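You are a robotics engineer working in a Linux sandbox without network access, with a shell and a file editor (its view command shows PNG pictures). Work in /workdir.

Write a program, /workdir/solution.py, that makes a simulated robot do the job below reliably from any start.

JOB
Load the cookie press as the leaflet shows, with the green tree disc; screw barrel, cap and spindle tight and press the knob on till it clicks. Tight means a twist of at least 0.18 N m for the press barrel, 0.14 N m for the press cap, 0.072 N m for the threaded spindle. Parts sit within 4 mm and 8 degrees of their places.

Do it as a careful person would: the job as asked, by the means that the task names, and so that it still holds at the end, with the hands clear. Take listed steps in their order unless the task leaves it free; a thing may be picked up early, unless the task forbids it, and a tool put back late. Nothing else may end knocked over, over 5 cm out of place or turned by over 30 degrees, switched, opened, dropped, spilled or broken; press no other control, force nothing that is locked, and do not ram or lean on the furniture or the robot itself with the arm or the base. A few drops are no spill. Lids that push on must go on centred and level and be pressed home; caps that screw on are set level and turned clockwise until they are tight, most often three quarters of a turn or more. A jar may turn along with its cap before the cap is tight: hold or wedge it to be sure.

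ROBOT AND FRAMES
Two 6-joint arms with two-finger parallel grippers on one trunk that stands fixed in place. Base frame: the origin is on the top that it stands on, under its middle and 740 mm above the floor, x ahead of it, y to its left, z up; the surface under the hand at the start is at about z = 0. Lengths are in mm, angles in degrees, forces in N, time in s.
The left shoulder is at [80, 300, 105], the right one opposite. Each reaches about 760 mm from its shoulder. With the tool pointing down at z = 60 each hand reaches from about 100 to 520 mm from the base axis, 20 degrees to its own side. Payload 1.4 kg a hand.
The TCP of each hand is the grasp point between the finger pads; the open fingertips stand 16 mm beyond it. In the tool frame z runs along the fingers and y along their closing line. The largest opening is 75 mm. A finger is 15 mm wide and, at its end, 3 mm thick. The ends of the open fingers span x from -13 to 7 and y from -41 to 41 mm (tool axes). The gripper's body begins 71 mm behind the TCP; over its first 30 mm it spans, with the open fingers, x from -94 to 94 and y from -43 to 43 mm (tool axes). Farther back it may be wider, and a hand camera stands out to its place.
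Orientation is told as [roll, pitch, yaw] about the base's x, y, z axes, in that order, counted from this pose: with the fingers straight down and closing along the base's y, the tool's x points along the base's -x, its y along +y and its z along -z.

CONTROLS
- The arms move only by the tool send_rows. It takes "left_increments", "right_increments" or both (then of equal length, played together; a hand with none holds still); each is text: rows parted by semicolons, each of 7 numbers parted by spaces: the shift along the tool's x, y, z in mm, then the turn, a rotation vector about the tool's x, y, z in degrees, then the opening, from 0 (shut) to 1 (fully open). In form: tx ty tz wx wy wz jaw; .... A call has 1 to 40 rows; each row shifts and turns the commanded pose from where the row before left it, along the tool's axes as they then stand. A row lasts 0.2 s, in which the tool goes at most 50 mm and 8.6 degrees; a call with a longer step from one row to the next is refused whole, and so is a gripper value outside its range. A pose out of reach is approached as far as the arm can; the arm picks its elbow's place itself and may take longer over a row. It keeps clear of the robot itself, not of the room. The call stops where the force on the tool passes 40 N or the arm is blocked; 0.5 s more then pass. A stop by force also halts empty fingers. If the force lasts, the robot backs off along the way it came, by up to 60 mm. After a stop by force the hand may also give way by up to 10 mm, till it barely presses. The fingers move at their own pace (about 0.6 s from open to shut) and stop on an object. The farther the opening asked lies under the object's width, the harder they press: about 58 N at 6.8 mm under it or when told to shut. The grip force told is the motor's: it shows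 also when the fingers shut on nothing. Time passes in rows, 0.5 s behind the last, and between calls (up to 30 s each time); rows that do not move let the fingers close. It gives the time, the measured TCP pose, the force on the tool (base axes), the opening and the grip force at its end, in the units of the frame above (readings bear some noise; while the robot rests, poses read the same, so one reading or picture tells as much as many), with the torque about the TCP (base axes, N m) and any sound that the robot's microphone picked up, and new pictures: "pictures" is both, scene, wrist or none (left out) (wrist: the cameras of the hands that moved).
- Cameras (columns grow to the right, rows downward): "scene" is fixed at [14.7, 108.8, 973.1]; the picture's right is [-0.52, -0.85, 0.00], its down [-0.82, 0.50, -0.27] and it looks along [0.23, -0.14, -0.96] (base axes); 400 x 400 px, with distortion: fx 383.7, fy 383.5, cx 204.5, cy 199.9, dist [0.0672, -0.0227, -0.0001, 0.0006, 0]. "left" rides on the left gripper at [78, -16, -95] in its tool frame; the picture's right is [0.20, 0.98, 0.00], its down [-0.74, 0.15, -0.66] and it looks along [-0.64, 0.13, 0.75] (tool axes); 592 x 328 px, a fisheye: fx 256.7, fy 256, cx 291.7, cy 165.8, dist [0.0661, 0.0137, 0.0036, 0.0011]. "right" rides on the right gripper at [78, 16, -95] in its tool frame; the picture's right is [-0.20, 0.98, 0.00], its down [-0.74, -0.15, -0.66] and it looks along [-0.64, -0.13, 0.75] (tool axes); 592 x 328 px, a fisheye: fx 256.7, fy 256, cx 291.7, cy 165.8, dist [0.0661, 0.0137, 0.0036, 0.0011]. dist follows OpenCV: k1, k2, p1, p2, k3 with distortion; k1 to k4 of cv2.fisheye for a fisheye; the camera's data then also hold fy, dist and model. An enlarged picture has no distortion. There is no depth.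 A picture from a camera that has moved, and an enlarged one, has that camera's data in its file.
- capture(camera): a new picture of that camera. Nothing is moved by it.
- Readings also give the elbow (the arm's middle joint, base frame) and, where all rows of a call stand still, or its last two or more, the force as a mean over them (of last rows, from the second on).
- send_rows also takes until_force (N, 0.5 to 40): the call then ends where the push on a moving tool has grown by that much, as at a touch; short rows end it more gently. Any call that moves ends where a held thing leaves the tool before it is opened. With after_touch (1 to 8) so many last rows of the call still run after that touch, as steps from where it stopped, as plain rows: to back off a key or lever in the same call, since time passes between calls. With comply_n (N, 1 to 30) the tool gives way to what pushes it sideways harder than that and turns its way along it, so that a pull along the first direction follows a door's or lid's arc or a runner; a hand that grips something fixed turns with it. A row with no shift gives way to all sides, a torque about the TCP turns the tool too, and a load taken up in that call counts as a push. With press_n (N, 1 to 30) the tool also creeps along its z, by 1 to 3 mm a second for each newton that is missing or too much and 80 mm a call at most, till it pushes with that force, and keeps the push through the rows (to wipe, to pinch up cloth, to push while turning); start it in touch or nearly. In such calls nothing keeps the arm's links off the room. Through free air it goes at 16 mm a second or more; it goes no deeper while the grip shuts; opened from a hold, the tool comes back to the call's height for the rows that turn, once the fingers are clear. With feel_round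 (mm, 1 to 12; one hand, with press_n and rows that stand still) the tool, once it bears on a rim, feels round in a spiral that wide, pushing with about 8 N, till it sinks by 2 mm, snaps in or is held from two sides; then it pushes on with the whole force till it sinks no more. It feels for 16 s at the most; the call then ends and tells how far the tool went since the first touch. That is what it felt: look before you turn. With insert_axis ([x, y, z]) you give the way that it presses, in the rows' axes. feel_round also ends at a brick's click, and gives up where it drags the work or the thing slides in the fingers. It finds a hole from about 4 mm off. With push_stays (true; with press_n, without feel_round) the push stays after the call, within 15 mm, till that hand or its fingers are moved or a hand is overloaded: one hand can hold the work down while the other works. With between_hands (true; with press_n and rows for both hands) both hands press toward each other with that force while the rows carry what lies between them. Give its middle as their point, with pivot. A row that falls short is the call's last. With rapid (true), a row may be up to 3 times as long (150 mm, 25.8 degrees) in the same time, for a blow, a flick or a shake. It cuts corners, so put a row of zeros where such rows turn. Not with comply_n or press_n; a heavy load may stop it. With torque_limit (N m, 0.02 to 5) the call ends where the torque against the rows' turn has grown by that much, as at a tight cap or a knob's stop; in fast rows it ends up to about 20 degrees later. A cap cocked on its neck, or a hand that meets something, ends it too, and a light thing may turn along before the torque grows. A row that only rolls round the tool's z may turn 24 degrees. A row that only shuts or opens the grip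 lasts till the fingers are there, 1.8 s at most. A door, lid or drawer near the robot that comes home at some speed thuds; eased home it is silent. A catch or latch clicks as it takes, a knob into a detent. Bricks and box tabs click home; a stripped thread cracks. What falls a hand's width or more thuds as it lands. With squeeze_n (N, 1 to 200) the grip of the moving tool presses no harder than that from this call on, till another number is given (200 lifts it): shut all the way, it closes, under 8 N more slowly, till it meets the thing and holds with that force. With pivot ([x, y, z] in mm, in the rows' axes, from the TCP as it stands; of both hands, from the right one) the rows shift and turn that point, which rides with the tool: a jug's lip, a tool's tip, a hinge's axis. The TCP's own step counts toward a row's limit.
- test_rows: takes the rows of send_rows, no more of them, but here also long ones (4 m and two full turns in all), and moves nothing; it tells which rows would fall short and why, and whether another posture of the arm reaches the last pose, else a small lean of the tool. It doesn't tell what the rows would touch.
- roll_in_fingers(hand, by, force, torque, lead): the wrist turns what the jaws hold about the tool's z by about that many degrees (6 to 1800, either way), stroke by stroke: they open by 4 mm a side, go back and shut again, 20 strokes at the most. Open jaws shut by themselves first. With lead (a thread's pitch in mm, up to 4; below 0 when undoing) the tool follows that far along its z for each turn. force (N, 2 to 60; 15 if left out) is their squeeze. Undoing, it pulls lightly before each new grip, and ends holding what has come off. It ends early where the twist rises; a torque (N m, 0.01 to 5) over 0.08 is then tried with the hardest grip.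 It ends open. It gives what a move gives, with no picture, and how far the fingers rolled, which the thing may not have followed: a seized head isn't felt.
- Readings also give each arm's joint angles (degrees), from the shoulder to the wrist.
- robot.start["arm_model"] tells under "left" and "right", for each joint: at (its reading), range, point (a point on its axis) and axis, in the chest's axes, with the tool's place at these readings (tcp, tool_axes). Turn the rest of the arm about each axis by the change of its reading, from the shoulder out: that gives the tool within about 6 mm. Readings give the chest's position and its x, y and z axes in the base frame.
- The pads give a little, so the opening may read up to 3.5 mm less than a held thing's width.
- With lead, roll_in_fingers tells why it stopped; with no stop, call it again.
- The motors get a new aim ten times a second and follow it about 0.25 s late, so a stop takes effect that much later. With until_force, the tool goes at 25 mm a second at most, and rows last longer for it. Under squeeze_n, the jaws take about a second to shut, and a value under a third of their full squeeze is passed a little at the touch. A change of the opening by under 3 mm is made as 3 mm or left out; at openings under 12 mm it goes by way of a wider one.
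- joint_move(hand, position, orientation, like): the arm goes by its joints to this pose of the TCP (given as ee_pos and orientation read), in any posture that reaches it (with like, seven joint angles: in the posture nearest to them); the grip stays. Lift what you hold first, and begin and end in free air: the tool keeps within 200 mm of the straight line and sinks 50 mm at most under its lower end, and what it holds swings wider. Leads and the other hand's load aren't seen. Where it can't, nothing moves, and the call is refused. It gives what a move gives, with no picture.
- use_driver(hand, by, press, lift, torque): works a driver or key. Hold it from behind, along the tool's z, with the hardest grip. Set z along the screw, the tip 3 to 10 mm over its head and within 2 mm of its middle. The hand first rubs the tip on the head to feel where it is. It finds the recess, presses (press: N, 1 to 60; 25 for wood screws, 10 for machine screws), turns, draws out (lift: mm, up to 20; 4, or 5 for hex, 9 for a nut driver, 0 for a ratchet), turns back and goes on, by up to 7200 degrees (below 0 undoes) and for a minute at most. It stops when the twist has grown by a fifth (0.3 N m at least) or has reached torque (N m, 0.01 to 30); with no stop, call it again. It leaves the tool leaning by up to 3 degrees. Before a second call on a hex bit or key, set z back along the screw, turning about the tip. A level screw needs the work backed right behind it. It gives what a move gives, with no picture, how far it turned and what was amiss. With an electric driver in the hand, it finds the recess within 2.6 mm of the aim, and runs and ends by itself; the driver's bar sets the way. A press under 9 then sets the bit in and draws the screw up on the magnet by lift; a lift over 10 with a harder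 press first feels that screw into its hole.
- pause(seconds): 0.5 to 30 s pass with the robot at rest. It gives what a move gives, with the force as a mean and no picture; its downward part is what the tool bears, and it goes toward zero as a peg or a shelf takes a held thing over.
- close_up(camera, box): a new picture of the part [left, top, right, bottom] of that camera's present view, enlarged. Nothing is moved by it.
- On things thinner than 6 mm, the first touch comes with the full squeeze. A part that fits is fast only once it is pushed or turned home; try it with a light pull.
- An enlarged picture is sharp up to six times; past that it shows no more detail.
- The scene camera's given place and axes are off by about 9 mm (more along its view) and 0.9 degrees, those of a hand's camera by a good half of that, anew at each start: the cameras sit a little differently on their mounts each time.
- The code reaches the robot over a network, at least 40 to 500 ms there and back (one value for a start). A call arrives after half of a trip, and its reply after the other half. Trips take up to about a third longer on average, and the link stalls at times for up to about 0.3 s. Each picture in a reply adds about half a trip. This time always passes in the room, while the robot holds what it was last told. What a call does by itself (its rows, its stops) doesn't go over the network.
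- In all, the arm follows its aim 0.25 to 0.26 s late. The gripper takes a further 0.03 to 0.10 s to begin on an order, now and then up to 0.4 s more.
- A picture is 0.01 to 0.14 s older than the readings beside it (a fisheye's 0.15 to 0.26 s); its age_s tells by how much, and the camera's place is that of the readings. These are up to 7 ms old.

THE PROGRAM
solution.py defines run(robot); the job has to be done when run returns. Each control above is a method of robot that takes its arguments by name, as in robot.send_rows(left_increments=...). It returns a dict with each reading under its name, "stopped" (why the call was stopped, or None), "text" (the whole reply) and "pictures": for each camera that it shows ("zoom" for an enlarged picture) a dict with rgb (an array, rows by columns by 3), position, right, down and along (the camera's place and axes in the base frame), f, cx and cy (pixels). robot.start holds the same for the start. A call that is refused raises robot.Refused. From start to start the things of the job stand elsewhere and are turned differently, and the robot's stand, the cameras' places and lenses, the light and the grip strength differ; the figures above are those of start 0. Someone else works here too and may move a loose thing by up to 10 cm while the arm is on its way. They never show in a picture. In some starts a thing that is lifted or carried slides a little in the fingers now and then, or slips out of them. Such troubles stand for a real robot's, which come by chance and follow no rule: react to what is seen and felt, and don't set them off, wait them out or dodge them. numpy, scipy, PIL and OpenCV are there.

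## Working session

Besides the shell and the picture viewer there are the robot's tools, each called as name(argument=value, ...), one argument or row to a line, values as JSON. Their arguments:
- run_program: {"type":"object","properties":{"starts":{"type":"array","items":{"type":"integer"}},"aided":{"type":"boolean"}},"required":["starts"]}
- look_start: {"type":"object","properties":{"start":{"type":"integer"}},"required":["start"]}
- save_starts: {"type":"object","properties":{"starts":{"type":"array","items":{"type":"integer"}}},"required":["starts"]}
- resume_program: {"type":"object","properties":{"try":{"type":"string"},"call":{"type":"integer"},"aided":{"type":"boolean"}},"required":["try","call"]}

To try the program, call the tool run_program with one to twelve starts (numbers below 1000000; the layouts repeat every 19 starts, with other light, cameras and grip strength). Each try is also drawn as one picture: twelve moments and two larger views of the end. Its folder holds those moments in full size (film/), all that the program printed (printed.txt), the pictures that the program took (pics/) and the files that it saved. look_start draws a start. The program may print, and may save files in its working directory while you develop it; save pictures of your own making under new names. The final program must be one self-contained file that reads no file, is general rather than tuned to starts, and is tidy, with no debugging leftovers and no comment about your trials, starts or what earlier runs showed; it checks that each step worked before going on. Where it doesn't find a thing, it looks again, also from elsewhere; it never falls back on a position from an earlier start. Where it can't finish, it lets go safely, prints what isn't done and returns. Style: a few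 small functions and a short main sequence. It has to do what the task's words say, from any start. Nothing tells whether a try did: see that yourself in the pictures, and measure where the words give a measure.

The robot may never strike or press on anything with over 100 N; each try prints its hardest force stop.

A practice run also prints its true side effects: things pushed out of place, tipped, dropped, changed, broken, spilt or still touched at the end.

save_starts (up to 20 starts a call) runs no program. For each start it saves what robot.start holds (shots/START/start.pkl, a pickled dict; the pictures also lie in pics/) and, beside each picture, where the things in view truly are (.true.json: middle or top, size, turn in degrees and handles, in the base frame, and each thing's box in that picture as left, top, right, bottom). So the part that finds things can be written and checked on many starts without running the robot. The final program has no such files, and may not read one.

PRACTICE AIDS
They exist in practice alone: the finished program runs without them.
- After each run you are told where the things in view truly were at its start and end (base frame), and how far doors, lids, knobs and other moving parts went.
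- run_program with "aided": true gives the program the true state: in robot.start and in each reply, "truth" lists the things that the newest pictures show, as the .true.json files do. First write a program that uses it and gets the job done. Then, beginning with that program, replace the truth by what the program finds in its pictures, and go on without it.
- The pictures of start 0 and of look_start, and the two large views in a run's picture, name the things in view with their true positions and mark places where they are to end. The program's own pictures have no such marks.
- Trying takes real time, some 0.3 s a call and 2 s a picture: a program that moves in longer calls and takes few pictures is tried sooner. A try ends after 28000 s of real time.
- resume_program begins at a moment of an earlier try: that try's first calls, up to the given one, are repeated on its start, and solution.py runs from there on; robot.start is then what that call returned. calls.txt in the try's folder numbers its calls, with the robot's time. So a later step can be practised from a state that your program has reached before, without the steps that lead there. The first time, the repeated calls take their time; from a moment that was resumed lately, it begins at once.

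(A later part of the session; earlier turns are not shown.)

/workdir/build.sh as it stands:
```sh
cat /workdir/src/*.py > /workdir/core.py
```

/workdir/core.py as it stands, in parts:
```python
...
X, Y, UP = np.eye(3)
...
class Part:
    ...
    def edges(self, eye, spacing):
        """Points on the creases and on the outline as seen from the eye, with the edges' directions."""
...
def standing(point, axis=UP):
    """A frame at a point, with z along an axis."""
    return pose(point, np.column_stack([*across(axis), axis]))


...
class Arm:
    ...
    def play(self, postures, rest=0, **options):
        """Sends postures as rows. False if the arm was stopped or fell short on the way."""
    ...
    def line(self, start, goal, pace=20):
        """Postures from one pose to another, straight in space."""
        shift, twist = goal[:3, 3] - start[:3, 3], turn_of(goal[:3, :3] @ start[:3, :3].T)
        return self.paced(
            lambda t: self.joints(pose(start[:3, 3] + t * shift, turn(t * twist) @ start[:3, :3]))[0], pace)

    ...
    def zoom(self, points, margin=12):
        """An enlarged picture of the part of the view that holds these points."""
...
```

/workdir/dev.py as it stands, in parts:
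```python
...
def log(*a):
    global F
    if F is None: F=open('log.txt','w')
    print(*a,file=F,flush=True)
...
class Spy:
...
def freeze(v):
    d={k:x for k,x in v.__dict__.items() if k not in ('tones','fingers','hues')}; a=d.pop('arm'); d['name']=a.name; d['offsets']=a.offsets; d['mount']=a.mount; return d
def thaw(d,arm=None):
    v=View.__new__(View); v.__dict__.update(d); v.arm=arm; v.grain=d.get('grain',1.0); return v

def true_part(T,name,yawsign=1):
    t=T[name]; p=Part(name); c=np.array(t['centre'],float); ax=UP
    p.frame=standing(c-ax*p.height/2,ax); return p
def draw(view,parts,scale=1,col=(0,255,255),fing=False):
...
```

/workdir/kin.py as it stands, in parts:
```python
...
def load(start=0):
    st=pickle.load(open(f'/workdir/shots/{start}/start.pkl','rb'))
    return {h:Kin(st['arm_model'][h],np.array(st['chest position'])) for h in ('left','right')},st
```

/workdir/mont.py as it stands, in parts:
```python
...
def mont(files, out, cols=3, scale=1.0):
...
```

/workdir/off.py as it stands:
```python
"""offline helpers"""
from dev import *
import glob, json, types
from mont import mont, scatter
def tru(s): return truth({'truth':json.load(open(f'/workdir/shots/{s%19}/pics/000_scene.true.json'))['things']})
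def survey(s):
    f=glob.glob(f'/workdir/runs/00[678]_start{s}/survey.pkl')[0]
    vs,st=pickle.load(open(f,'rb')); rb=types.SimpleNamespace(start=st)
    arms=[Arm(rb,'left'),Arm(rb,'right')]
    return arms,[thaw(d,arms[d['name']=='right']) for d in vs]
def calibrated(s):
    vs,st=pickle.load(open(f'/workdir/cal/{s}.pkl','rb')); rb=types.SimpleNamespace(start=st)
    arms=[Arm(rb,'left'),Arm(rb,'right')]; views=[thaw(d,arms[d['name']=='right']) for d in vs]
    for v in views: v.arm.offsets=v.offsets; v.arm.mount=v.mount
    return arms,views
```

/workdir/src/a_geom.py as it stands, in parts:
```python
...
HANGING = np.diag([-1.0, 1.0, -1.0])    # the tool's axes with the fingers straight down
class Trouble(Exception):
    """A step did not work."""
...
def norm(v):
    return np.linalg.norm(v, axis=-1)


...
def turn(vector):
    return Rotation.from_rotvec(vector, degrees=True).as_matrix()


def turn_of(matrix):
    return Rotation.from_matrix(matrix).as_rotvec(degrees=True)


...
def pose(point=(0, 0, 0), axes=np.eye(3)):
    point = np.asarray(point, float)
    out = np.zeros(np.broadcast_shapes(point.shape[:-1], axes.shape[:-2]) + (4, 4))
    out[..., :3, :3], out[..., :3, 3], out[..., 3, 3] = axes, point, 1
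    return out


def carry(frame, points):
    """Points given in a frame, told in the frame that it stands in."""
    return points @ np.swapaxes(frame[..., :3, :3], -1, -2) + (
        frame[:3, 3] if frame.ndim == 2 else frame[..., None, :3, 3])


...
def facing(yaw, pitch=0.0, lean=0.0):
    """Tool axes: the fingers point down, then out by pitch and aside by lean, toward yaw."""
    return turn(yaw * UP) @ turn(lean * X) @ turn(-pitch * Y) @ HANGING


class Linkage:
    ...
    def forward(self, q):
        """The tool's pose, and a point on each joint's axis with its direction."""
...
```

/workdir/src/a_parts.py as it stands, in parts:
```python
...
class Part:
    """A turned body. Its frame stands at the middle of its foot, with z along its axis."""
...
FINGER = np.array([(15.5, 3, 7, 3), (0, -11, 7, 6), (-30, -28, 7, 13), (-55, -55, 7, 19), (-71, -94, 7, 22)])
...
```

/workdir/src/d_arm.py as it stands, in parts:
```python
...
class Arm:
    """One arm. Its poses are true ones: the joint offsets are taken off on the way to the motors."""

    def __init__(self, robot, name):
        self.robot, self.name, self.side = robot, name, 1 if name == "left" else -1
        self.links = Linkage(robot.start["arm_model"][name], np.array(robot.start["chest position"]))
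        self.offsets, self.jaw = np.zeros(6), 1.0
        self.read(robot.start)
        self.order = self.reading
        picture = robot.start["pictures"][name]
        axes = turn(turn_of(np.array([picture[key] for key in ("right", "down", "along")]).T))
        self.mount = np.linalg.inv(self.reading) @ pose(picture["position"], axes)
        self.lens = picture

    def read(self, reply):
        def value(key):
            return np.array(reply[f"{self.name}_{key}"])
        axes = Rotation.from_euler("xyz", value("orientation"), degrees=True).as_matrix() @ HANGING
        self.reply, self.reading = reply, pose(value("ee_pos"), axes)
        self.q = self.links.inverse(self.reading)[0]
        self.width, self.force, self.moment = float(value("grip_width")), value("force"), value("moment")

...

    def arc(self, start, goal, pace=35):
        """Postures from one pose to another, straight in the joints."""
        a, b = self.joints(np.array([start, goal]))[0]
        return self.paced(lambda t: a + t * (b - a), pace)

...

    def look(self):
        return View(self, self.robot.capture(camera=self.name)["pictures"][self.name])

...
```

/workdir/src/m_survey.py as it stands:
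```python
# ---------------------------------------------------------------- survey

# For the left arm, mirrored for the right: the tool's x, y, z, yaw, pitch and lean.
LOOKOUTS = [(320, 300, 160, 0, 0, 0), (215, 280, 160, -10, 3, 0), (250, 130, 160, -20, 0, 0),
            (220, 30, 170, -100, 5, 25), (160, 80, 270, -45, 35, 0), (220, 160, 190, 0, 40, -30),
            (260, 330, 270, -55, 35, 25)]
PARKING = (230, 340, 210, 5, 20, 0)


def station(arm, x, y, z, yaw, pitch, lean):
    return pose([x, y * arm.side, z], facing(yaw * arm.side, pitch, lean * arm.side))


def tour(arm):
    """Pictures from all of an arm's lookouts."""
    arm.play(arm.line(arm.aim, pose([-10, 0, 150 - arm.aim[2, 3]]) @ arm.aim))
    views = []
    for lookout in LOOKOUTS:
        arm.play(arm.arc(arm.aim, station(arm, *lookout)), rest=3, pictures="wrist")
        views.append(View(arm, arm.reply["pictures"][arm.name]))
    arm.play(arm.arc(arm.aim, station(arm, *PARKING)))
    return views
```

```bash
cd /workdir && python - <<'E'
s=open('/workdir/src/a_parts.py').read()
s=s.rstrip()+'''


def hand_balls(width):
    """Balls that cover the hand, as x, y, z and radius in the tool's frame."""
    balls = []
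    for z in (14, 9, 3, -4, -12, -22, -33, -45, -57, -66):
        back, front, thick = (np.interp(-z, -FINGER[:, 0], FINGER[:, k]) for k in (1, 2, 3))
        radius = thick / 2
        for x in np.linspace(back + radius, front - radius, int((front - back) / (thick + 4)) + 2):
            balls += [(x, side * (width / 2 + radius), z, radius) for side in (-1, 1)]
    balls += [(x, y, -87, 17) for x in (-79, -55, -31, -7) for y in (-36, -12, 12, 36)]
    balls += [(-44, 0, z, 36) for z in (-115, -145)]
    return np.array(balls + [(20, 0, -120, 25), (55, 0, -125, 25), (84, 0, -106, 35)])


# ---------------------------------------------------------------- the table

BOARD = 8       # the boards' thickness


def pillar(name, foot, radius, height):
    return Part(name, [(0, 0), (radius, 0), (radius, height), (0, height)], pose(foot))


class Table:
    """What stands where."""

    def __init__(self):
        self.parts, self.leaflet = {}, None
        self.fixtures = [pillar("pole", (0, 0, 0), 25, 500), pillar("pole's foot", (0, 0, 0), 55, 25),
                         pillar("left base", (60, 300, 0), 65, 150), pillar("right base", (60, -300, 0), 65, 150)]

    def things(self, but=()):
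        return [thing for thing in (*self.parts.values(), *self.fixtures) if thing not in but]

    def gap(self, points, but=()):
        """How far points keep from everything."""
        gap = points[..., 2] - BOARD
        if self.leaflet is not None:
            frame, half = self.leaflet
            beyond = np.abs((points - frame[:3, 3]) @ frame[:3, :3]) - half
            gap = np.minimum(gap, norm(np.maximum(beyond, 0)) + np.minimum(beyond.max(-1), 0))
        for thing in self.things(but):
            near = norm(points - thing.middle) < np.hypot(thing.radius, thing.height / 2) + 70
            gap[near] = np.minimum(gap[near], thing.gap(points[near]))
        return gap


'''
open('/workdir/src/a_parts.py','w').write(s)

s=open('/workdir/src/d_arm.py').read()
s=s.replace('''    def __init__(self, robot, name):
        self.robot, self.name, self.side = robot, name, 1 if name == "left" else -1''','''    def __init__(self, robot, name, table):
        self.robot, self.name, self.table, self.side = robot, name, table, 1 if name == "left" else -1
        self.load, self.hold = None, None       # the part in the hand, and its frame in the tool's''')
s=s.replace('''    def look(self):''','''    def clearance(self, q, width, but=()):
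        """How far the hand, its load and the forearm keep from everything, in these postures."""
        tool, joints, _ = self.links.forward(q + self.offsets)
        balls = hand_balls(width)
        if self.load:
            along = np.linspace(0, self.load.height, 6)[:, None, None] * UP
            rim = turn(np.arange(0, 360, 45)[:, None] * UP) @ X * self.load.radius
            balls = np.r_[balls, np.pad(carry(self.hold, (along + rim).reshape(-1, 3)), ((0, 0), (0, 1)))]
        hand = self.table.gap(carry(tool, balls[:, :3]), [self.load, *but]) - balls[:, 3]
        forearm = np.concatenate([joints[..., 2:, :], (joints[..., 2:5, :] + joints[..., 3:, :]) / 2], -2)
        return np.minimum(hand.min(-1), self.table.gap(forearm, [self.load]).min(-1) - 45)

    def route(self, goal, margin=18):
        """Postures that lead to a pose round everything on the table."""
        ends = self.joints(np.array([self.aim, goal]))[0]
        share = np.linspace(0, 1, 14)[:, None]
        need = np.minimum(margin, self.clearance(ends, self.width)[:, None] - 2 + 40 * share.T)
        random = np.random.default_rng(0)
        spread = np.linspace(0, 1, 1500)[:, None] * [25, 25, 25, 30, 25, 25]
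        vias = ends.mean(0) + spread * random.normal(size=spread.shape)
        vias = vias[np.all((vias > self.links.limits[:, 0] + 5) & (vias < self.links.limits[:, 1] - 5), -1)]
        for batch in np.array_split(np.r_[[ends.mean(0)], vias], [1, *range(10, len(vias), 40)]):
            legs = ends[:, None] + share * (batch[:, None, None] - ends[:, None])
            free = np.all(self.clearance(legs, self.width) > need, axis=(1, 2))
            if free.any():
                via = batch[free.argmax()]
                return np.r_[self.arc(ends[0], via), self.arc(via, ends[1])]
        raise Trouble(f"the {self.name} arm finds no free way")

    def look(self):''')
s=s.replace('''    def arc(self, start, goal, pace=35):
        """Postures from one pose to another, straight in the joints."""
        a, b = self.joints(np.array([start, goal]))[0]
        return''','''    def arc(self, a, b, pace=35):
        """Postures from one posture to another, straight in the joints."""
        return''')
open('/workdir/src/d_arm.py','w').write(s)
s=open('/workdir/src/m_survey.py').read()
s=s.replace('arm.arc(arm.aim, station(arm, *lookout))','arm.route(station(arm, *lookout))').replace('arm.arc(arm.aim, station(arm, *PARKING))','arm.route(station(arm, *PARKING))')
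open('/workdir/src/m_survey.py','w').write(s)
s=open('/workdir/off.py').read()
s=s.replace("arms=[Arm(rb,'left'),Arm(rb,'right')]","tb=Table(); arms=[Arm(rb,'left',tb),Arm(rb,'right',tb)]")
open('/workdir/off.py','w').write(s)
E
sh build.sh; python - <<'E'
import sys; sys.path.insert(0,'/workdir')
from off import *
for s in range(19):
    T=tru(s); print(s,*[f"{n}:{T[n]['centre']}/{T[n]['yaw']:.0f}/{T[n]['tilt']}".replace('.0','') for n in ('ring','barrel','dough','piston','cap','knob','spindle','leaflet')])
E
```

```text
0 ring:[188, -46, 11]/-93/0 barrel:[382, 75, 24]/2/90 dough:[274, 195, 47]/-150/0 piston:[202, -168, 19]/47/0 cap:[303, -167, 21]/50/0 knob:[141, -249, 18]/-30/21 spindle:[290, -250, 62]/-90/0 leaflet:[498, -2, 133]/-91/0
1 ring:[236, -147, 11]/-95/0 barrel:[339, -31, 31]/178/90 dough:[310, 46, 47]/158/0 piston:[243, -265, 19]/-104/0 cap:[349, -204, 21]/95/0 knob:[258, -345, 18]/-172/0 spindle:[344, -347, 62]/-88/0 leaflet:[539, -123, 133]/-90/0
2 ring:[235, -29, 11]/-80/0 barrel:[351, 135, 32]/89/90 dough:[335, 205, 47]/-90/0 piston:[186, -138, 19]/134/0 cap:[356, -181, 21]/-130/0 knob:[245, -216, 18]/-45/0 spindle:[327, -247, 62]/-89/0 leaflet:[534, -17, 133]/-94/0
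3 ring:[257, -38, 11]/-100/0 barrel:[329, 90, 32]/157/90 dough:[457, 194, 19]/-97/90 piston:[261, -146, 19]/110/0 cap:[352, -150, 21]/178/0 knob:[213, -238, 18]/-111/0 spindle:[340, -241, 62]/-91/0 leaflet:[544, -62, 133]/-89/0
4 ring:[242, -25, 11]/-78/0 barrel:[392, 64, 24]/65/90 dough:[343, 198, 47]/176/0 piston:[392, -191, 18]/-105/22 cap:[392, -110, 18]/83/11 knob:[277, -184, 18]/-16/0 spindle:[340, -250, 62]/-90/0 leaflet:[543, -29, 133]/-90/0
5 ring:[211, 25, 11]/-85/0 barrel:[324, 190, 32]/111/90 dough:[256, 209, 47]/-166/0 piston:[190, -100, 19]/-90/0 cap:[287, -64, 21]/91/0 knob:[288, -147, 18]/-63/0 spindle:[290, -200, 62]/-90/0 leaflet:[495, 59, 133]/-92/0
6 ring:[263, -42, 11]/-66/0 barrel:[303, 141, 32]/155/90 dough:[421, 127, 40]/3/47 piston:[293, -125, 19]/145/0 cap:[369, -138, 21]/-171/0 knob:[270, -219, 18]/160/0 spindle:[340, -250, 62]/-90/0 leaflet:[529, -35, 133]/-91/0
7 ring:[229, -93, 11]/-94/0 barrel:[381, 41, 31]/95/98 dough:[327, 149, 47]/-89/0 piston:[211, -182, 19]/-70/0 cap:[306, -178, 21]/-36/0 knob:[254, -272, 18]/19/0 spindle:[340, -300, 62]/-90/0 leaflet:[530, -73, 133]/-89/0
8 ring:[229, -25, 11]/-68/0 barrel:[361, 121, 31]/117/90 dough:[335, 205, 47]/-90/0 piston:[215, -243, 19]/60/0 cap:[351, -101, 21]/106/0 knob:[396, -240, 16]/119/15 spindle:[340, -250, 62]/-90/0 leaflet:[545, -40, 133]/-90/0
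9 ring:[195, 18, 11]/-109/0 barrel:[267, 150, 32]/123/90 dough:[296, 227, 47]/63/0 piston:[290, -140, 19]/-76/0 cap:[327, -52, 18]/-114/11 knob:[157, -159, 18]/84/0 spindle:[290, -200, 62]/-90/0 leaflet:[489, 26, 133]/-86/0
10 ring:[236, -84, 11]/-110/0 barrel:[350, 79, 32]/-127/90 dough:[330, 156, 47]/-87/0 piston:[262, -239, 19]/-51/0 cap:[348, -233, 21]/38/0 knob:[197, -299, 18]/110/0 spindle:[341, -299, 62]/-86/0 leaflet:[536, -138, 133]/-94/0
11 ring:[231, 2, 11]/-69/0 barrel:[398, 26, 24]/-23/90 dough:[346, 193, 47]/10/0 piston:[268, -185, 19]/37/0 cap:[362, -121, 21]/-22/0 knob:[240, -250, 18]/-90/0 spindle:[340, -250, 62]/-90/0 leaflet:[545, -93, 133]/-85/0
12 ring:[220, -37, 11]/-99/0 barrel:[272, 100, 32]/79/90 dough:[338, 182, 47]/96/0 piston:[194, -131, 19]/-23/0 cap:[341, -96, 17]/-101/10 knob:[228, -238, 18]/-87/0 spindle:[290, -250, 62]/-90/0 leaflet:[488, -16, 133]/-90/0
13 ring:[264, -28, 11]/-115/0 barrel:[342, 114, 32]/93/90 dough:[305, 197, 47]/-79/0 piston:[394, -219, 17]/165/20 cap:[354, -104, 21]/-103/0 knob:[187, -227, 16]/-104/18 spindle:[340, -250, 62]/-90/0 leaflet:[540, -7, 133]/-86/0
14 ring:[214, 57, 11]/-101/0 barrel:[249, 183, 32]/-86/90 dough:[319, 171, 47]/-111/0 piston:[168, -160, 19]/-23/0 cap:[302, -74, 21]/6/0 knob:[333, -252, 17]/11/19 spindle:[290, -200, 62]/-90/0 leaflet:[489, 98, 133]/-95/0
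15 ring:[236, -54, 11]/-83/0 barrel:[335, 46, 31]/154/90 dough:[366, 132, 47]/79/0 piston:[355, -244, 19]/95/0 cap:[333, -145, 20]/-91/16 knob:[198, -280, 18]/71/0 spindle:[340, -300, 62]/-90/0 leaflet:[548, -20, 133]/-93/0
16 ring:[263, -30, 11]/-75/0 barrel:[312, 117, 32]/146/90 dough:[369, 206, 47]/-113/0 piston:[340, -105, 19]/-162/0 cap:[389, -182, 20]/104/17 knob:[243, -232, 18]/8/0 spindle:[340, -250, 62]/-90/0 leaflet:[541, -76, 133]/-89/0
17 ring:[178, 18, 11]/-71/0 barrel:[242, 142, 32]/116/90 dough:[326, 219, 47]/-175/0 piston:[190, -100, 19]/-90/0 cap:[277, -69, 21]/81/0 knob:[165, -171, 18]/96/0 spindle:[290, -200, 62]/-90/0 leaflet:[485, 99, 133]/-89/0
18 ring:[200, -79, 11]/-67/0 barrel:[305, -1, 30]/-160/98 dough:[315, 141, 47]/-4/0 piston:[162, -238, 19]/-19/0 cap:[300, -187, 21]/-166/0 knob:[190, -300, 18]/-90/0 spindle:[290, -300, 62]/-90/0 leaflet:[489, -8, 133]/-86/0
```

```bash
cd /workdir && mkdir -p ref && cat > t_ref.py <<'E'
from off import *
import sys
for s in map(int,sys.argv[1:]):
    arms,views=calibrated(s); T=tru(s); P={}; A=[];B=[]
    for n in ('ring','disc','knob','cap','dough','piston'):
        if T[n]['tilt']>1: continue
        p=true_part(T,n); A.append(p.middle); fit(p,views,[7,7,3,0.1,0.1,0.1]); B.append(p.middle)
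    A,B=np.array(A),np.array(B); a,b=A-A.mean(0),B-B.mean(0); th=np.degrees(np.arctan2(np.sum(a[:,0]*b[:,1]-a[:,1]*b[:,0]),np.sum(a[:,:2]*b[:,:2])))
    G=pose(B.mean(0))@pose(axes=turn(th*UP))@pose(-A.mean(0)); out=[]
    for n in SECTIONS:
        t=T[n]; best=None
        for d in ([0] if t['tilt']<1 else range(0,360,90) if t['tilt']>40 else range(0,360,60)):
            p=Part(n); ax=turn((t['yaw']+d)*UP)@turn(t['tilt']*Y)@UP
            p.frame=G@standing(np.array(t['centre'])-ax*p.height/2,ax); c=p.middle
            k=0.1 if t['tilt']<1 else 4
            m=fit(p,views,[2.5,2.5,2.5,k,k,k],rounds=(1,.5,.3))
            if best is None or m>best[0]: best=(m,p,d,p.middle-c)
        P[n]=best[1].frame; out.append(f'{n} {best[0]:.2f} d{best[2]} {np.round(best[3],0).astype(int)}')
    pickle.dump((P,G),open(f'ref/{s}.pkl','wb')); print(s,round(th,1),np.round(B.mean(0)-A.mean(0),1),*out,flush=True)
E
export OMP_NUM_THREADS=1; python t_ref.py 0 1 2 3 4 5 6 7 8 9 > tmp/o1 & python t_ref.py 10 11 12 13 14 15 16 17 18 >tmp/o2; wait; cat tmp/o1 tmp/o2
```

```text
0 -1.3 [ 4.6 -4.8  0.9] ring 0.10 d0 [0 0 0] disc 0.05 d0 [-1  0  1] barrel 0.22 d270 [-1  0 -4] dough 0.12 d0 [ 1  0 -1] piston 0.11 d0 [0 0 2] cap 0.10 d0 [ 0  0 -2] spindle 0.14 d0 [ 2  1 -2] knob 0.11 d180 [0 2 4]
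1 -2.1 [-0.6 -7.  -0.2] ring 0.09 d0 [ 1  0 -1] disc 0.06 d0 [0 1 1] barrel 0.21 d270 [ 0  0 -1] dough 0.13 d0 [0 0 0] piston 0.11 d0 [0 0 2] cap 0.10 d0 [-1 -1 -1] spindle 0.11 d0 [ 0 -1 -3] knob 0.09 d0 [0 0 0]
2 -1.8 [-5.5 -9.   4. ] ring 0.09 d0 [0 0 0] disc 0.06 d0 [ 0 -2  0] barrel 0.22 d90 [-1 -1 -3] dough 0.10 d0 [ 0 -2 -2] piston 0.11 d0 [1 1 3] cap 0.10 d0 [-1  1 -2] spindle 0.13 d0 [ 1  2 -3] knob 0.10 d0 [0 2 1]
3 -1.1 [ 3.  -3.1 -0.1] ring 0.09 d0 [ 0  0 -1] disc 0.05 d0 [0 0 0] barrel 0.23 d270 [ 0  0 -2] dough 0.13 d90 [-1 -1 -3] piston 0.12 d0 [0 0 1] cap 0.10 d0 [ 0  0 -1] spindle 0.13 d0 [ 1  0 -2] knob 0.11 d0 [0 0 2]
4 -0.7 [ 4.5 -8.1  1.4] ring 0.09 d0 [0 1 0] disc 0.06 d0 [ 0 -2  1] barrel 0.19 d0 [-1  0 -4] dough 0.11 d0 [ 0 -1 -2] piston 0.12 d60 [-1  2 -1] cap 0.13 d120 [-1  1 -2] spindle 0.13 d0 [ 1  3 -2] knob 0.10 d0 [0 2 1]
5 -1.5 [-10.9  -4.5   2.5] ring 0.10 d0 [0 0 0] disc 0.09 d0 [ 0 -1  1] barrel 0.23 d270 [-1 -1 -3] dough 0.14 d0 [ 0 -1 -1] piston 0.14 d0 [0 1 2] cap 0.12 d0 [ 0  1 -1] spindle 0.16 d0 [ 1  2 -1] knob 0.10 d0 [0 1 0]
6 -0.4 [5.8 0.3 0.1] ring 0.08 d0 [ 0  0 -1] disc 0.04 d0 [0 0 1] barrel 0.22 d90 [ 0  0 -1] dough 0.14 d0 [ 0  1 -2] piston 0.09 d0 [0 0 1] cap 0.09 d0 [ 0  0 -2] spindle 0.11 d0 [ 2  0 -2] knob 0.09 d0 [0 0 1]
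7 -0.5 [ 0.3 -0.4 -0.3] ring 0.09 d0 [ 0  0 -1] disc 0.05 d0 [0 1 1] barrel 0.21 d270 [ 0 -1 -2] dough 0.10 d0 [0 0 0] piston 0.09 d0 [ 0 -1  1] cap 0.11 d0 [ 0  0 -1] spindle 0.12 d0 [ 1 -2 -3] knob 0.09 d0 [0 0 0]
8 -0.8 [-8.1 -2.1  1.1] ring 0.08 d0 [ 0  0 -1] disc 0.05 d0 [0 0 1] barrel 0.20 d90 [ 0  0 -2] dough 0.09 d0 [0 0 0] piston 0.12 d0 [0 0 3] cap 0.09 d0 [ 0  0 -2] spindle 0.12 d0 [ 1 -1 -2] knob 0.08 d300 [ 0  0 -2]
9 1.4 [-4.3  4.9  2.6] ring 0.09 d0 [0 0 0] disc 0.06 d0 [ 0 -1  1] barrel 0.21 d270 [ 0 -1 -2] dough 0.11 d0 [ 0 -1 -2] piston 0.11 d0 [0 1 0] cap 0.12 d240 [-1  1 -2] spindle 0.13 d0 [ 1  2 -2] knob 0.08 d0 [0 1 2]
10 -2.0 [-3.7 -6.8  2.5] ring 0.09 d0 [ 0  1 -1] disc 0.04 d0 [0 0 1] barrel 0.21 d270 [-1  0 -1] dough 0.10 d0 [0 0 0] piston 0.11 d0 [0 0 1] cap 0.09 d0 [-1  0 -1] spindle 0.13 d0 [ 1 -1 -2] knob 0.10 d0 [0 0 0]
11 -2.0 [-5.9 -9.5  2.1] ring 0.10 d0 [ 0  0 -1] disc 0.05 d0 [0 0 0] barrel 0.24 d270 [ 0  0 -2] dough 0.10 d0 [ 0  0 -2] piston 0.12 d0 [0 0 2] cap 0.11 d0 [ 0  0 -1] spindle 0.14 d0 [ 1  0 -1] knob 0.12 d0 [0 1 3]
12 -0.7 [ 1.4 -2.5 -1.7] ring 0.09 d0 [-1  0 -2] disc 0.05 d0 [-1  2  1] barrel 0.22 d270 [ 0  0 -1] dough 0.08 d0 [ 1  1 -2] piston 0.09 d0 [0 0 2] cap 0.11 d0 [ 1  0 -2] spindle 0.12 d0 [ 1 -2  0] knob 0.09 d0 [ 0 -2  1]
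13 -1.0 [-5.  -0.5 -0.1] ring 0.09 d0 [ 0  1 -1] disc 0.06 d0 [0 0 2] barrel 0.09 d270 [ 1  1 -4] dough 0.12 d0 [ 0 -1  0] piston 0.13 d120 [ 1  0 -1] cap 0.09 d0 [ 0  0 -2] spindle 0.11 d0 [ 2  0 -2] knob 0.12 d300 [1 1 1]
14 0.8 [-11.7   3.2  -2.5] ring 0.10 d0 [-1  0 -1] disc 0.08 d0 [0 3 1] barrel 0.23 d180 [ 0  2 -3] dough 0.13 d0 [ 1  2 -1] piston 0.10 d0 [ 0 -2  3] cap 0.12 d0 [ 0 -2 -1] spindle 0.13 d0 [ 1 -2  2] knob 0.12 d0 [ 1 -3  0]
15 0.3 [-11.4   1.    0.3] ring 0.08 d0 [-1 -1 -1] disc 0.05 d0 [0 2 0] barrel 0.22 d270 [ 1  1 -1] dough 0.10 d0 [1 1 0] piston 0.09 d0 [ 0 -1  0] cap 0.12 d300 [-2 -2 -2] spindle 0.13 d0 [ 0 -1  0] knob 0.10 d0 [ 0 -1  1]
16 1.6 [7.3 7.1 0.2] ring 0.09 d0 [-1  0 -1] disc 0.05 d0 [0 0 0] barrel 0.24 d270 [ 0  0 -2] dough 0.09 d0 [ 0 -1 -2] piston 0.11 d0 [-1  0  1] cap 0.13 d180 [-1  1 -1] spindle 0.16 d0 [ 1  1 -2] knob 0.12 d0 [1 1 1]
17 -1.3 [11.1 -5.1  2.1] ring 0.10 d0 [1 0 0] disc 0.06 d0 [-1 -2  1] barrel 0.22 d270 [ 0 -1 -1] dough 0.10 d0 [ 0 -1 -3] piston 0.10 d0 [0 1 2] cap 0.10 d0 [-1  1 -1] spindle 0.13 d0 [ 1  3 -3] knob 0.09 d0 [0 1 1]
18 1.7 [-3.7  5.8  3.1] ring 0.09 d0 [0 0 0] disc 0.06 d0 [0 0 0] barrel 0.10 d180 [-2  1 -1] dough 0.12 d0 [ 0  0 -1] piston 0.13 d0 [1 1 3] cap 0.11 d0 [ 0 -1 -1] spindle 0.12 d0 [ 1  0 -1] knob 0.10 d0 [0 0 1]
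```

```bash
cd /workdir && cat >> off.py <<'E'
import os
def ref_table(s,tb):
    P,G=pickle.load(open(f'/workdir/ref/{s}.pkl','rb')); T=tru(s)
    for n in P: tb.parts[n]=Part(n,frame=P[n])
    t=T['leaflet']; R=turn((t['yaw']+90)*UP); foot=np.array(t['centre'])*[1,1,0]-96*R[:,0]
    Rl=R@turn(25*Y); tb.leaflet=(G@pose(foot+Rl@[40,0,146],Rl),np.array([40,210,150]))
    for n in ('star disc','cross disc'): tb.fixtures.append(pillar(n,carry(G,np.array(T[n]['centre'])*[1,1,0]),24,24))
    return G
def setup(robot):
    s=int(os.getcwd().split('start')[-1]); robot=Spy(robot)
    vs,st=pickle.load(open(f'/workdir/cal/{s}.pkl','rb')); tb=Table(); now=robot.start; robot.start=st
    arms=[Arm(robot,'left',tb),Arm(robot,'right',tb)]; robot.start=now
    for d in vs: a=arms[d['name']=='right']; a.offsets=d['offsets']; a.mount=d['mount']
    for a in arms: a.read(now); a.order=a.reading
    ref_table(s,tb); return robot,arms,tb
E
cat > solution.py <<'E'
import sys; sys.path.insert(0,'/workdir')
from off import *
def run(robot):
    robot,arms,tb=setup(robot); L,R=arms; out=[]
    for a in arms:
        a.play(a.line(a.aim, pose([-10, 0, 150 - a.aim[2, 3]]) @ a.aim)); a.play(a.route(station(a,*PARKING)))
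    for a,names in ((R,('ring','piston','cap','knob','spindle')),(L,('disc','barrel','dough'))):
        for n in names:
            p=tb.parts[n]
            for pitch,dist,c in ((0,55,p.middle),(25,50,p.middle),(45,45,p.middle))+(((30,40,p.at(90)),(45,35,p.at(85))) if n=='spindle' else ()):
                goals=np.array([pose(c,facing(y,pitch))@pose([-20*k,0,-dist-30*k2]) for y in range(-180,180,15) for k in (0,1) for k2 in (0,1)])
                q,room=a.joints(goals); sc=np.minimum(room,a.clearance(q,75))-np.tile([0,8,3,11],24)
                if sc.max()<-2: log(n,pitch,'none',sc.max()); continue
                try: ok=a.play(a.route(goals[sc.argmax()]),rest=3)
                except Trouble as e: log(e); continue
                v=a.zoom(p.edges(a.tool[:3,3]+[0,1,100],4)[0]); out.append((n,freeze(v)))
        a.play(a.route(station(a,*PARKING)))
    # hand shape
    R.play(R.route(pose([260,-150,150],facing(0,10))),rest=3)
    for goal in (pose([230,60,190],facing(-90,55)),pose([230,100,260],facing(-90,45))):
        L.play(L.route(goal),rest=3)
        for y in (0,45,90,-60):
            R.play(R.route(pose([260,-150,150],facing(y,5))),rest=3)
            v=L.look(); out.append(('hand',dict(freeze(v),other=R.tool)))
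    pickle.dump(out,open('data.pkl','wb'))
E
```

```text
(no output)
```

run_program(
  starts=[2,5],
)

```text
start 2: the program crashed; ended at 1 s after 1 calls; force stops 0; side effects: none; picture: runs/009_start2/film.png
truly, at the start (base frame, mm): press nose ring middle [235.0, -29.0, 11.0], turned -80.0 degrees; tree disc middle [235.0, 160.0, 23.0], turned -90.0 degrees; chilled dough log middle [335.0, 205.0, 47.0], turned -90.0 degrees; piston middle [186.0, -138.0, 19.0], turned 134.0 degrees; press barrel middle [351.0, 135.0, 32.0], turned 89.0 degrees; press cap middle [356.0, -181.0, 21.0], turned -130.0 degrees; threaded spindle middle [327.0, -247.0, 62.0], turned -89.0 degrees; press knob middle [245.0, -216.0, 18.0], turned -45.0 degrees; parts board middle [275.0, -198.0, 18.0], turned -89.0 degrees; star disc middle [235.0, 222.0, 23.0], turned -90.0 degrees; disc board middle [290.0, 160.0, 11.0], turned -90.0 degrees; cross disc middle [235.0, 98.0, 23.0], turned -90.0 degrees; leaflet middle [534.0, -17.0, 133.0], turned -94.0 degrees
truly, at the end (base frame, mm): press nose ring middle [235.0, -29.0, 11.0], turned -80.0 degrees; tree disc middle [235.0, 160.0, 23.0], turned -90.0 degrees; chilled dough log middle [335.0, 205.0, 47.0], turned -90.0 degrees; piston middle [186.0, -138.0, 19.0], turned 134.0 degrees; press barrel middle [351.0, 135.0, 32.0], turned 89.0 degrees; press cap middle [356.0, -181.0, 21.0], turned -130.0 degrees; threaded spindle middle [327.0, -247.0, 62.0], turned -89.0 degrees; press knob middle [245.0, -216.0, 18.0], turned -45.0 degrees; parts board middle [275.0, -198.0, 18.0], turned -89.0 degrees; star disc middle [235.0, 222.0, 23.0], turned -90.0 degrees; disc board middle [290.0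, 160.0, 11.0], turned -90.0 degrees; cross disc middle [235.0, 98.0, 23.0], turned -90.0 degrees; leaflet middle [534.0, -17.0, 133.0], turned -94.0 degrees
Traceback (most recent call last):
  File "solution.py", line 6, in run
    a.play(a.line(a.aim, pose([-10, 0, 150 - a.aim[2, 3]]) @ a.aim)); a.play(a.route(station(a,*PARKING)))
                                                                             ~~~~~~~^^^^^^^^^^^^^^^^^^^^^
  File "/workdir/core.py", line 526, in route
    free = np.all(self.clearance(legs, self.width) > need, axis=(1, 2))
                  ~~~~~~~~~~~~~~^^^^^^^^^^^^^^^^^^
  File "/workdir/core.py", line 505, in clearance
    tool, joints, _ = self.links.forward(q + self.offsets)
                      ~~~~~~~~~~~~~~~~~~^^^^^^^^^^^^^^^^^^
  File "/workdir/core.py", line 90, in forward
    frame = frame @ swing(self.points[j], (q[..., j, None] - self.home[j]) * self.axes[j])
                    ~~~~~^^^^^^^^^^^^^^^^^^^^^^^^^^^^^^^^^^^^^^^^^^^^^^^^^^^^^^^^^^^^^^^^^
  File "/workdir/core.py", line 61, in swing
    axes = turn(vector)
  File "/workdir/core.py", line 35, in turn
    return Rotation.from_rotvec(vector, degrees=True).as_matrix()
           ~~~~~~~~~~~~~~~~~~~~^^^^^^^^^^^^^^^^^^^^^^
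  File "scipy/spatial/transform/_rotation.pyx", line 1280, in scipy.spatial.transform._rotation.Rotation.from_rotvec
ValueError: Expected `rot_vec` to have shape (3,) or (N, 3), got (1, 2, 14, 3)

start 5: the program crashed; ended at 1 s after 1 calls; force stops 0; side effects: none; picture: runs/009_start5/film.png
truly, at the start (base frame, mm): press nose ring middle [211.0, 25.0, 11.0], turned -85.0 degrees; tree disc middle [185.0, 210.0, 23.0], turned -90.0 degrees; chilled dough log middle [256.0, 209.0, 47.0], turned -166.0 degrees; piston middle [190.0, -100.0, 19.0], turned -90.0 degrees; press barrel middle [324.0, 190.0, 32.0], turned 111.0 degrees; press cap middle [287.0, -64.0, 21.0], turned 91.0 degrees; threaded spindle middle [290.0, -200.0, 62.0], turned -90.0 degrees; press knob middle [288.0, -147.0, 18.0], turned -63.0 degrees; disc board middle [240.0, 210.0, 11.0], turned -90.0 degrees; star disc middle [185.0, 272.0, 23.0], turned -90.0 degrees; parts board middle [240.0, -150.0, 18.0], turned -90.0 degrees; leaflet middle [495.0, 59.0, 133.0], turned -92.0 degrees; cross disc middle [185.0, 148.0, 23.0], turned -90.0 degrees; chocolate cookie middle [794.0, 79.0, 119.0], turned -96.0 degrees
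truly, at the end (base frame, mm): press nose ring middle [211.0, 25.0, 11.0], turned -85.0 degrees; tree disc middle [185.0, 210.0, 23.0], turned -90.0 degrees; chilled dough log middle [256.0, 209.0, 47.0], turned -166.0 degrees; piston middle [190.0, -100.0, 19.0], turned -90.0 degrees; press barrel middle [324.0, 190.0, 32.0], turned 111.0 degrees; press cap middle [287.0, -64.0, 21.0], turned 91.0 degrees; threaded spindle middle [290.0, -200.0, 62.0], turned -90.0 degrees; press knob middle [288.0, -147.0, 18.0], turned -63.0 degrees; disc board middle [240.0, 210.0, 11.0], turned -90.0 degrees; star disc middle [185.0, 272.0, 23.0], turned -90.0 degrees; parts board middle [240.0, -150.0, 18.0], turned -90.0 degrees; leaflet middle [495.0, 59.0, 133.0], turned -92.0 degrees; cross disc middle [185.0, 148.0, 23.0], turned -90.0 degrees
Traceback (most recent call last):
  File "solution.py", line 6, in run
    a.play(a.line(a.aim, pose([-10, 0, 150 - a.aim[2, 3]]) @ a.aim)); a.play(a.route(station(a,*PARKING)))
                                                                             ~~~~~~~^^^^^^^^^^^^^^^^^^^^^
  File "/workdir/core.py", line 526, in route
    free = np.all(self.clearance(legs, self.width) > need, axis=(1, 2))
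                  ~~~~~~~~~~~~~~^^^^^^^^^^^^^^^^^^
  File "/workdir/core.py", line 505, in clearance
    tool, joints, _ = self.links.forward(q + self.offsets)
                      ~~~~~~~~~~~~~~~~~~^^^^^^^^^^^^^^^^^^
  File "/workdir/core.py", line 90, in forward
    frame = frame @ swing(self.points[j], (q[..., j, None] - self.home[j]) * self.axes[j])
                    ~~~~~^^^^^^^^^^^^^^^^^^^^^^^^^^^^^^^^^^^^^^^^^^^^^^^^^^^^^^^^^^^^^^^^^
  File "/workdir/core.py", line 61, in swing
    axes = turn(vector)
  File "/workdir/core.py", line 35, in turn
    return Rotation.from_rotvec(vector, degrees=True).as_matrix()
           ~~~~~~~~~~~~~~~~~~~~^^^^^^^^^^^^^^^^^^^^^^
  File "scipy/spatial/transform/_rotation.pyx", line 1280, in scipy.spatial.transform._rotation.Rotation.from_rotvec
ValueError: Expected `rot_vec` to have shape (3,) or (N, 3), got (1, 2, 14, 3)
```

```bash
cd /workdir && python - <<'E'
s=open('/workdir/src/a_geom.py').read()
s=s.replace('''    return Rotation.from_rotvec(vector, degrees=True).as_matrix()
''','''    matrix = Rotation.from_rotvec(np.reshape(vector, (-1, 3)), degrees=True).as_matrix()
    return matrix.reshape(np.shape(vector) + (3,))
''').replace('''    return Rotation.from_matrix(matrix).as_rotvec(degrees=True)
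''','''    return Rotation.from_matrix(matrix.reshape(-1, 3, 3)).as_rotvec(degrees=True).reshape(matrix.shape[:-1])
''')
open('/workdir/src/a_geom.py','w').write(s)
E
sh build.sh
cat > fake.py <<'E'
"""python fake.py START : dry run of solution.py on an ideal blind robot"""
import sys,os,runpy; sys.path.insert(0,'/workdir')
from off import *
class Fake:
    class Refused(Exception): pass
    def __init__(s,n):
        s.vs,s.start=pickle.load(open(f'/workdir/cal/{n}.pkl','rb')); s.r=dict(s.start); s.r['stopped']=None; s.r['text']=''
    def send_rows(s,**kw):
        for h in ('left','right'):
            if h+'_increments' not in kw: continue
            T=pose(s.r[h+'_ee_pos'],Rotation.from_euler('xyz',s.r[h+'_orientation'],degrees=True).as_matrix()@HANGING)
            rows=np.array([r.split() for r in kw[h+'_increments'].split(';')],float); assert len(rows)<=40
            for r in rows:
                assert norm(r[:3])<=50 and norm(r[3:6])<=8.6 and 0<=r[6]<=1,r
                T=T@pose(r[:3],turn(r[3:6]))
            s.r[h+'_ee_pos']=np.round(T[:3,3],2).tolist(); s.r[h+'_orientation']=np.round(Rotation.from_matrix(T[:3,:3]@HANGING).as_euler('xyz',degrees=True),2).tolist()
            s.r[h+'_grip_width']=75*r[6]; s.r['clock']+=0.2*len(rows)+0.7
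        return dict(s.r)
    def capture(s,camera): return dict(s.r)
    def pause(s,seconds): return dict(s.r)
    def close_up(s,camera,box):
        assert 0<=box[0]<box[2]<=592 and 0<=box[1]<box[3]<=328,box
        return dict(s.r,pictures={'zoom':dict(rgb=np.zeros((592,592,3),np.uint8),f=900,cx=296,cy=296)})
n=int(sys.argv[1]); d=f'/workdir/tmp/fake_start{n}'; os.makedirs(d,exist_ok=True); os.chdir(d)
t=time.time(); f=Fake(n); runpy.run_path('/workdir/solution.py')['run'](f); print('sim',f.r['clock'],'cpu',time.time()-t)
E
export OMP_NUM_THREADS=1; python fake.py 2; grep -v '^ #' tmp/fake_start2/log.txt
```

```text
sim 137.29999999999998 cpu 5.453577280044556
```

run_program(
  starts=[2,5],
)

```text
start 2: the program ran to its end; ended at 140 s after 77 calls; force stops 0; side effects: none; picture: runs/010_start2/film.png
truly, at the start (base frame, mm): press nose ring middle [235.0, -29.0, 11.0], turned -80.0 degrees; tree disc middle [235.0, 160.0, 23.0], turned -90.0 degrees; chilled dough log middle [335.0, 205.0, 47.0], turned -90.0 degrees; piston middle [186.0, -138.0, 19.0], turned 134.0 degrees; press barrel middle [351.0, 135.0, 32.0], turned 89.0 degrees; press cap middle [356.0, -181.0, 21.0], turned -130.0 degrees; threaded spindle middle [327.0, -247.0, 62.0], turned -89.0 degrees; press knob middle [245.0, -216.0, 18.0], turned -45.0 degrees; parts board middle [275.0, -198.0, 18.0], turned -89.0 degrees; star disc middle [235.0, 222.0, 23.0], turned -90.0 degrees; disc board middle [290.0, 160.0, 11.0], turned -90.0 degrees; cross disc middle [235.0, 98.0, 23.0], turned -90.0 degrees; leaflet middle [534.0, -17.0, 133.0], turned -94.0 degrees
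truly, at the end (base frame, mm): press nose ring middle [235.0, -29.0, 11.0], turned -80.0 degrees; tree disc middle [235.0, 160.0, 23.0], turned -90.0 degrees; chilled dough log middle [335.0, 205.0, 47.0], turned -90.0 degrees; piston middle [186.0, -138.0, 19.0], turned 134.0 degrees; press barrel middle [351.0, 135.0, 32.0], turned 89.0 degrees; press cap middle [356.0, -181.0, 21.0], turned -130.0 degrees; threaded spindle middle [327.0, -247.0, 62.0], turned -89.0 degrees; press knob middle [245.0, -216.0, 18.0], turned -45.0 degrees; parts board middle [275.0, -198.0, 18.0], turned -89.0 degrees; cross disc middle [235.0, 98.0, 23.0], turned -90.0 degrees; star disc middle [235.0, 222.0, 23.0], turned -90.0 degrees; disc board middle [290.0, 160.0, 11.0], turned -90.0 degrees; leaflet middle [534.0, -17.0, 133.0], turned -94.0 degrees

start 5: the program ran to its end; ended at 155 s after 77 calls; force stops 0; side effects: none; picture: runs/010_start5/film.png
truly, at the start (base frame, mm): press nose ring middle [211.0, 25.0, 11.0], turned -85.0 degrees; tree disc middle [185.0, 210.0, 23.0], turned -90.0 degrees; chilled dough log middle [256.0, 209.0, 47.0], turned -166.0 degrees; piston middle [190.0, -100.0, 19.0], turned -90.0 degrees; press barrel middle [324.0, 190.0, 32.0], turned 111.0 degrees; press cap middle [287.0, -64.0, 21.0], turned 91.0 degrees; threaded spindle middle [290.0, -200.0, 62.0], turned -90.0 degrees; press knob middle [288.0, -147.0, 18.0], turned -63.0 degrees; disc board middle [240.0, 210.0, 11.0], turned -90.0 degrees; star disc middle [185.0, 272.0, 23.0], turned -90.0 degrees; parts board middle [240.0, -150.0, 18.0], turned -90.0 degrees; leaflet middle [495.0, 59.0, 133.0], turned -92.0 degrees; cross disc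 middle [185.0, 148.0, 23.0], turned -90.0 degrees; chocolate cookie middle [794.0, 79.0, 119.0], turned -96.0 degrees
truly, at the end (base frame, mm): press nose ring middle [211.0, 25.0, 11.0], turned -85.0 degrees; tree disc middle [185.0, 210.0, 23.0], turned -90.0 degrees; chilled dough log middle [256.0, 209.0, 47.0], turned -166.0 degrees; piston middle [190.0, -100.0, 19.0], turned -90.0 degrees; press barrel middle [324.0, 190.0, 32.0], turned 111.0 degrees; press cap middle [287.0, -64.0, 21.0], turned 91.0 degrees; threaded spindle middle [290.0, -200.0, 62.0], turned -90.0 degrees; press knob middle [288.0, -147.0, 18.0], turned -63.0 degrees; parts board middle [240.0, -150.0, 18.0], turned -90.0 degrees; cross disc middle [185.0, 148.0, 23.0], turned -90.0 degrees; disc board middle [240.0, 210.0, 11.0], turned -90.0 degrees; star disc middle [185.0, 272.0, 23.0], turned -90.0 degrees; leaflet middle [495.0, 59.0, 133.0], turned -92.0 degrees
```

```bash
cd /workdir && cat > t_prof.py <<'E'
from off import *
import sys
def load(run,s):
    arms,_=calibrated(s); D=pickle.load(open(f'runs/{run}_start{s}/data.pkl','rb')); tb=arms[0].table; ref_table(s,tb)
    return tb,[(n,thaw(d,arms[d['name']=='right'])) for n,d in D]
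if __name__=='__main__':
  ims=[]
  for s in (2,):
    tb,D=load('010',s)
    for n in sys.argv[1:]:
        p=tb.parts[n]; V=[v for m,v in D if m==n]; k=2 if n=='barrel' else 0.7
        fit(p,V,[3,3,3,k,k,k]); f=p.frame.copy()
        for v in V:
            p.frame=f.copy(); m=fit(p,[v],[1,1,1,.3,.3,.3],rounds=(1,.4)); print(s,n,np.round(p.frame[:3,3]-f[:3,3],1),round(m,2),np.round(f[:3,3],1)); ims.append(draw(v,[p]))
  mont(ims,'tmp/a.png',3,0.92)
E
export OMP_NUM_THREADS=1; python t_prof.py ring piston cap
```

```text
2 ring [-0.3  0.  -0.6] 0.44 [230.6 -34.    3.5]
2 ring [ 0.1  0.7 -0.3] 0.51 [230.6 -34.    3.5]
2 ring [-0.2  1.9 -0.1] 0.52 [230.6 -34.    3.5]
2 piston [ 0.3  0.5 -1.4] 0.51 [ 177.9 -141.5   12.7]
2 piston [0.1 0.1 0. ] 0.44 [ 177.9 -141.5   12.7]
2 piston [-0.8  1.3  0.2] 0.36 [ 177.9 -141.5   12.7]
2 cap [-0.4 -0.2 -1.2] 0.5 [ 346.3 -189.9    9.4]
2 cap [ 0.2  1.1 -0.9] 0.53 [ 346.3 -189.9    9.4]
2 cap [ 0.8 -0.  -0.2] 0.56 [ 346.3 -189.9    9.4]
```

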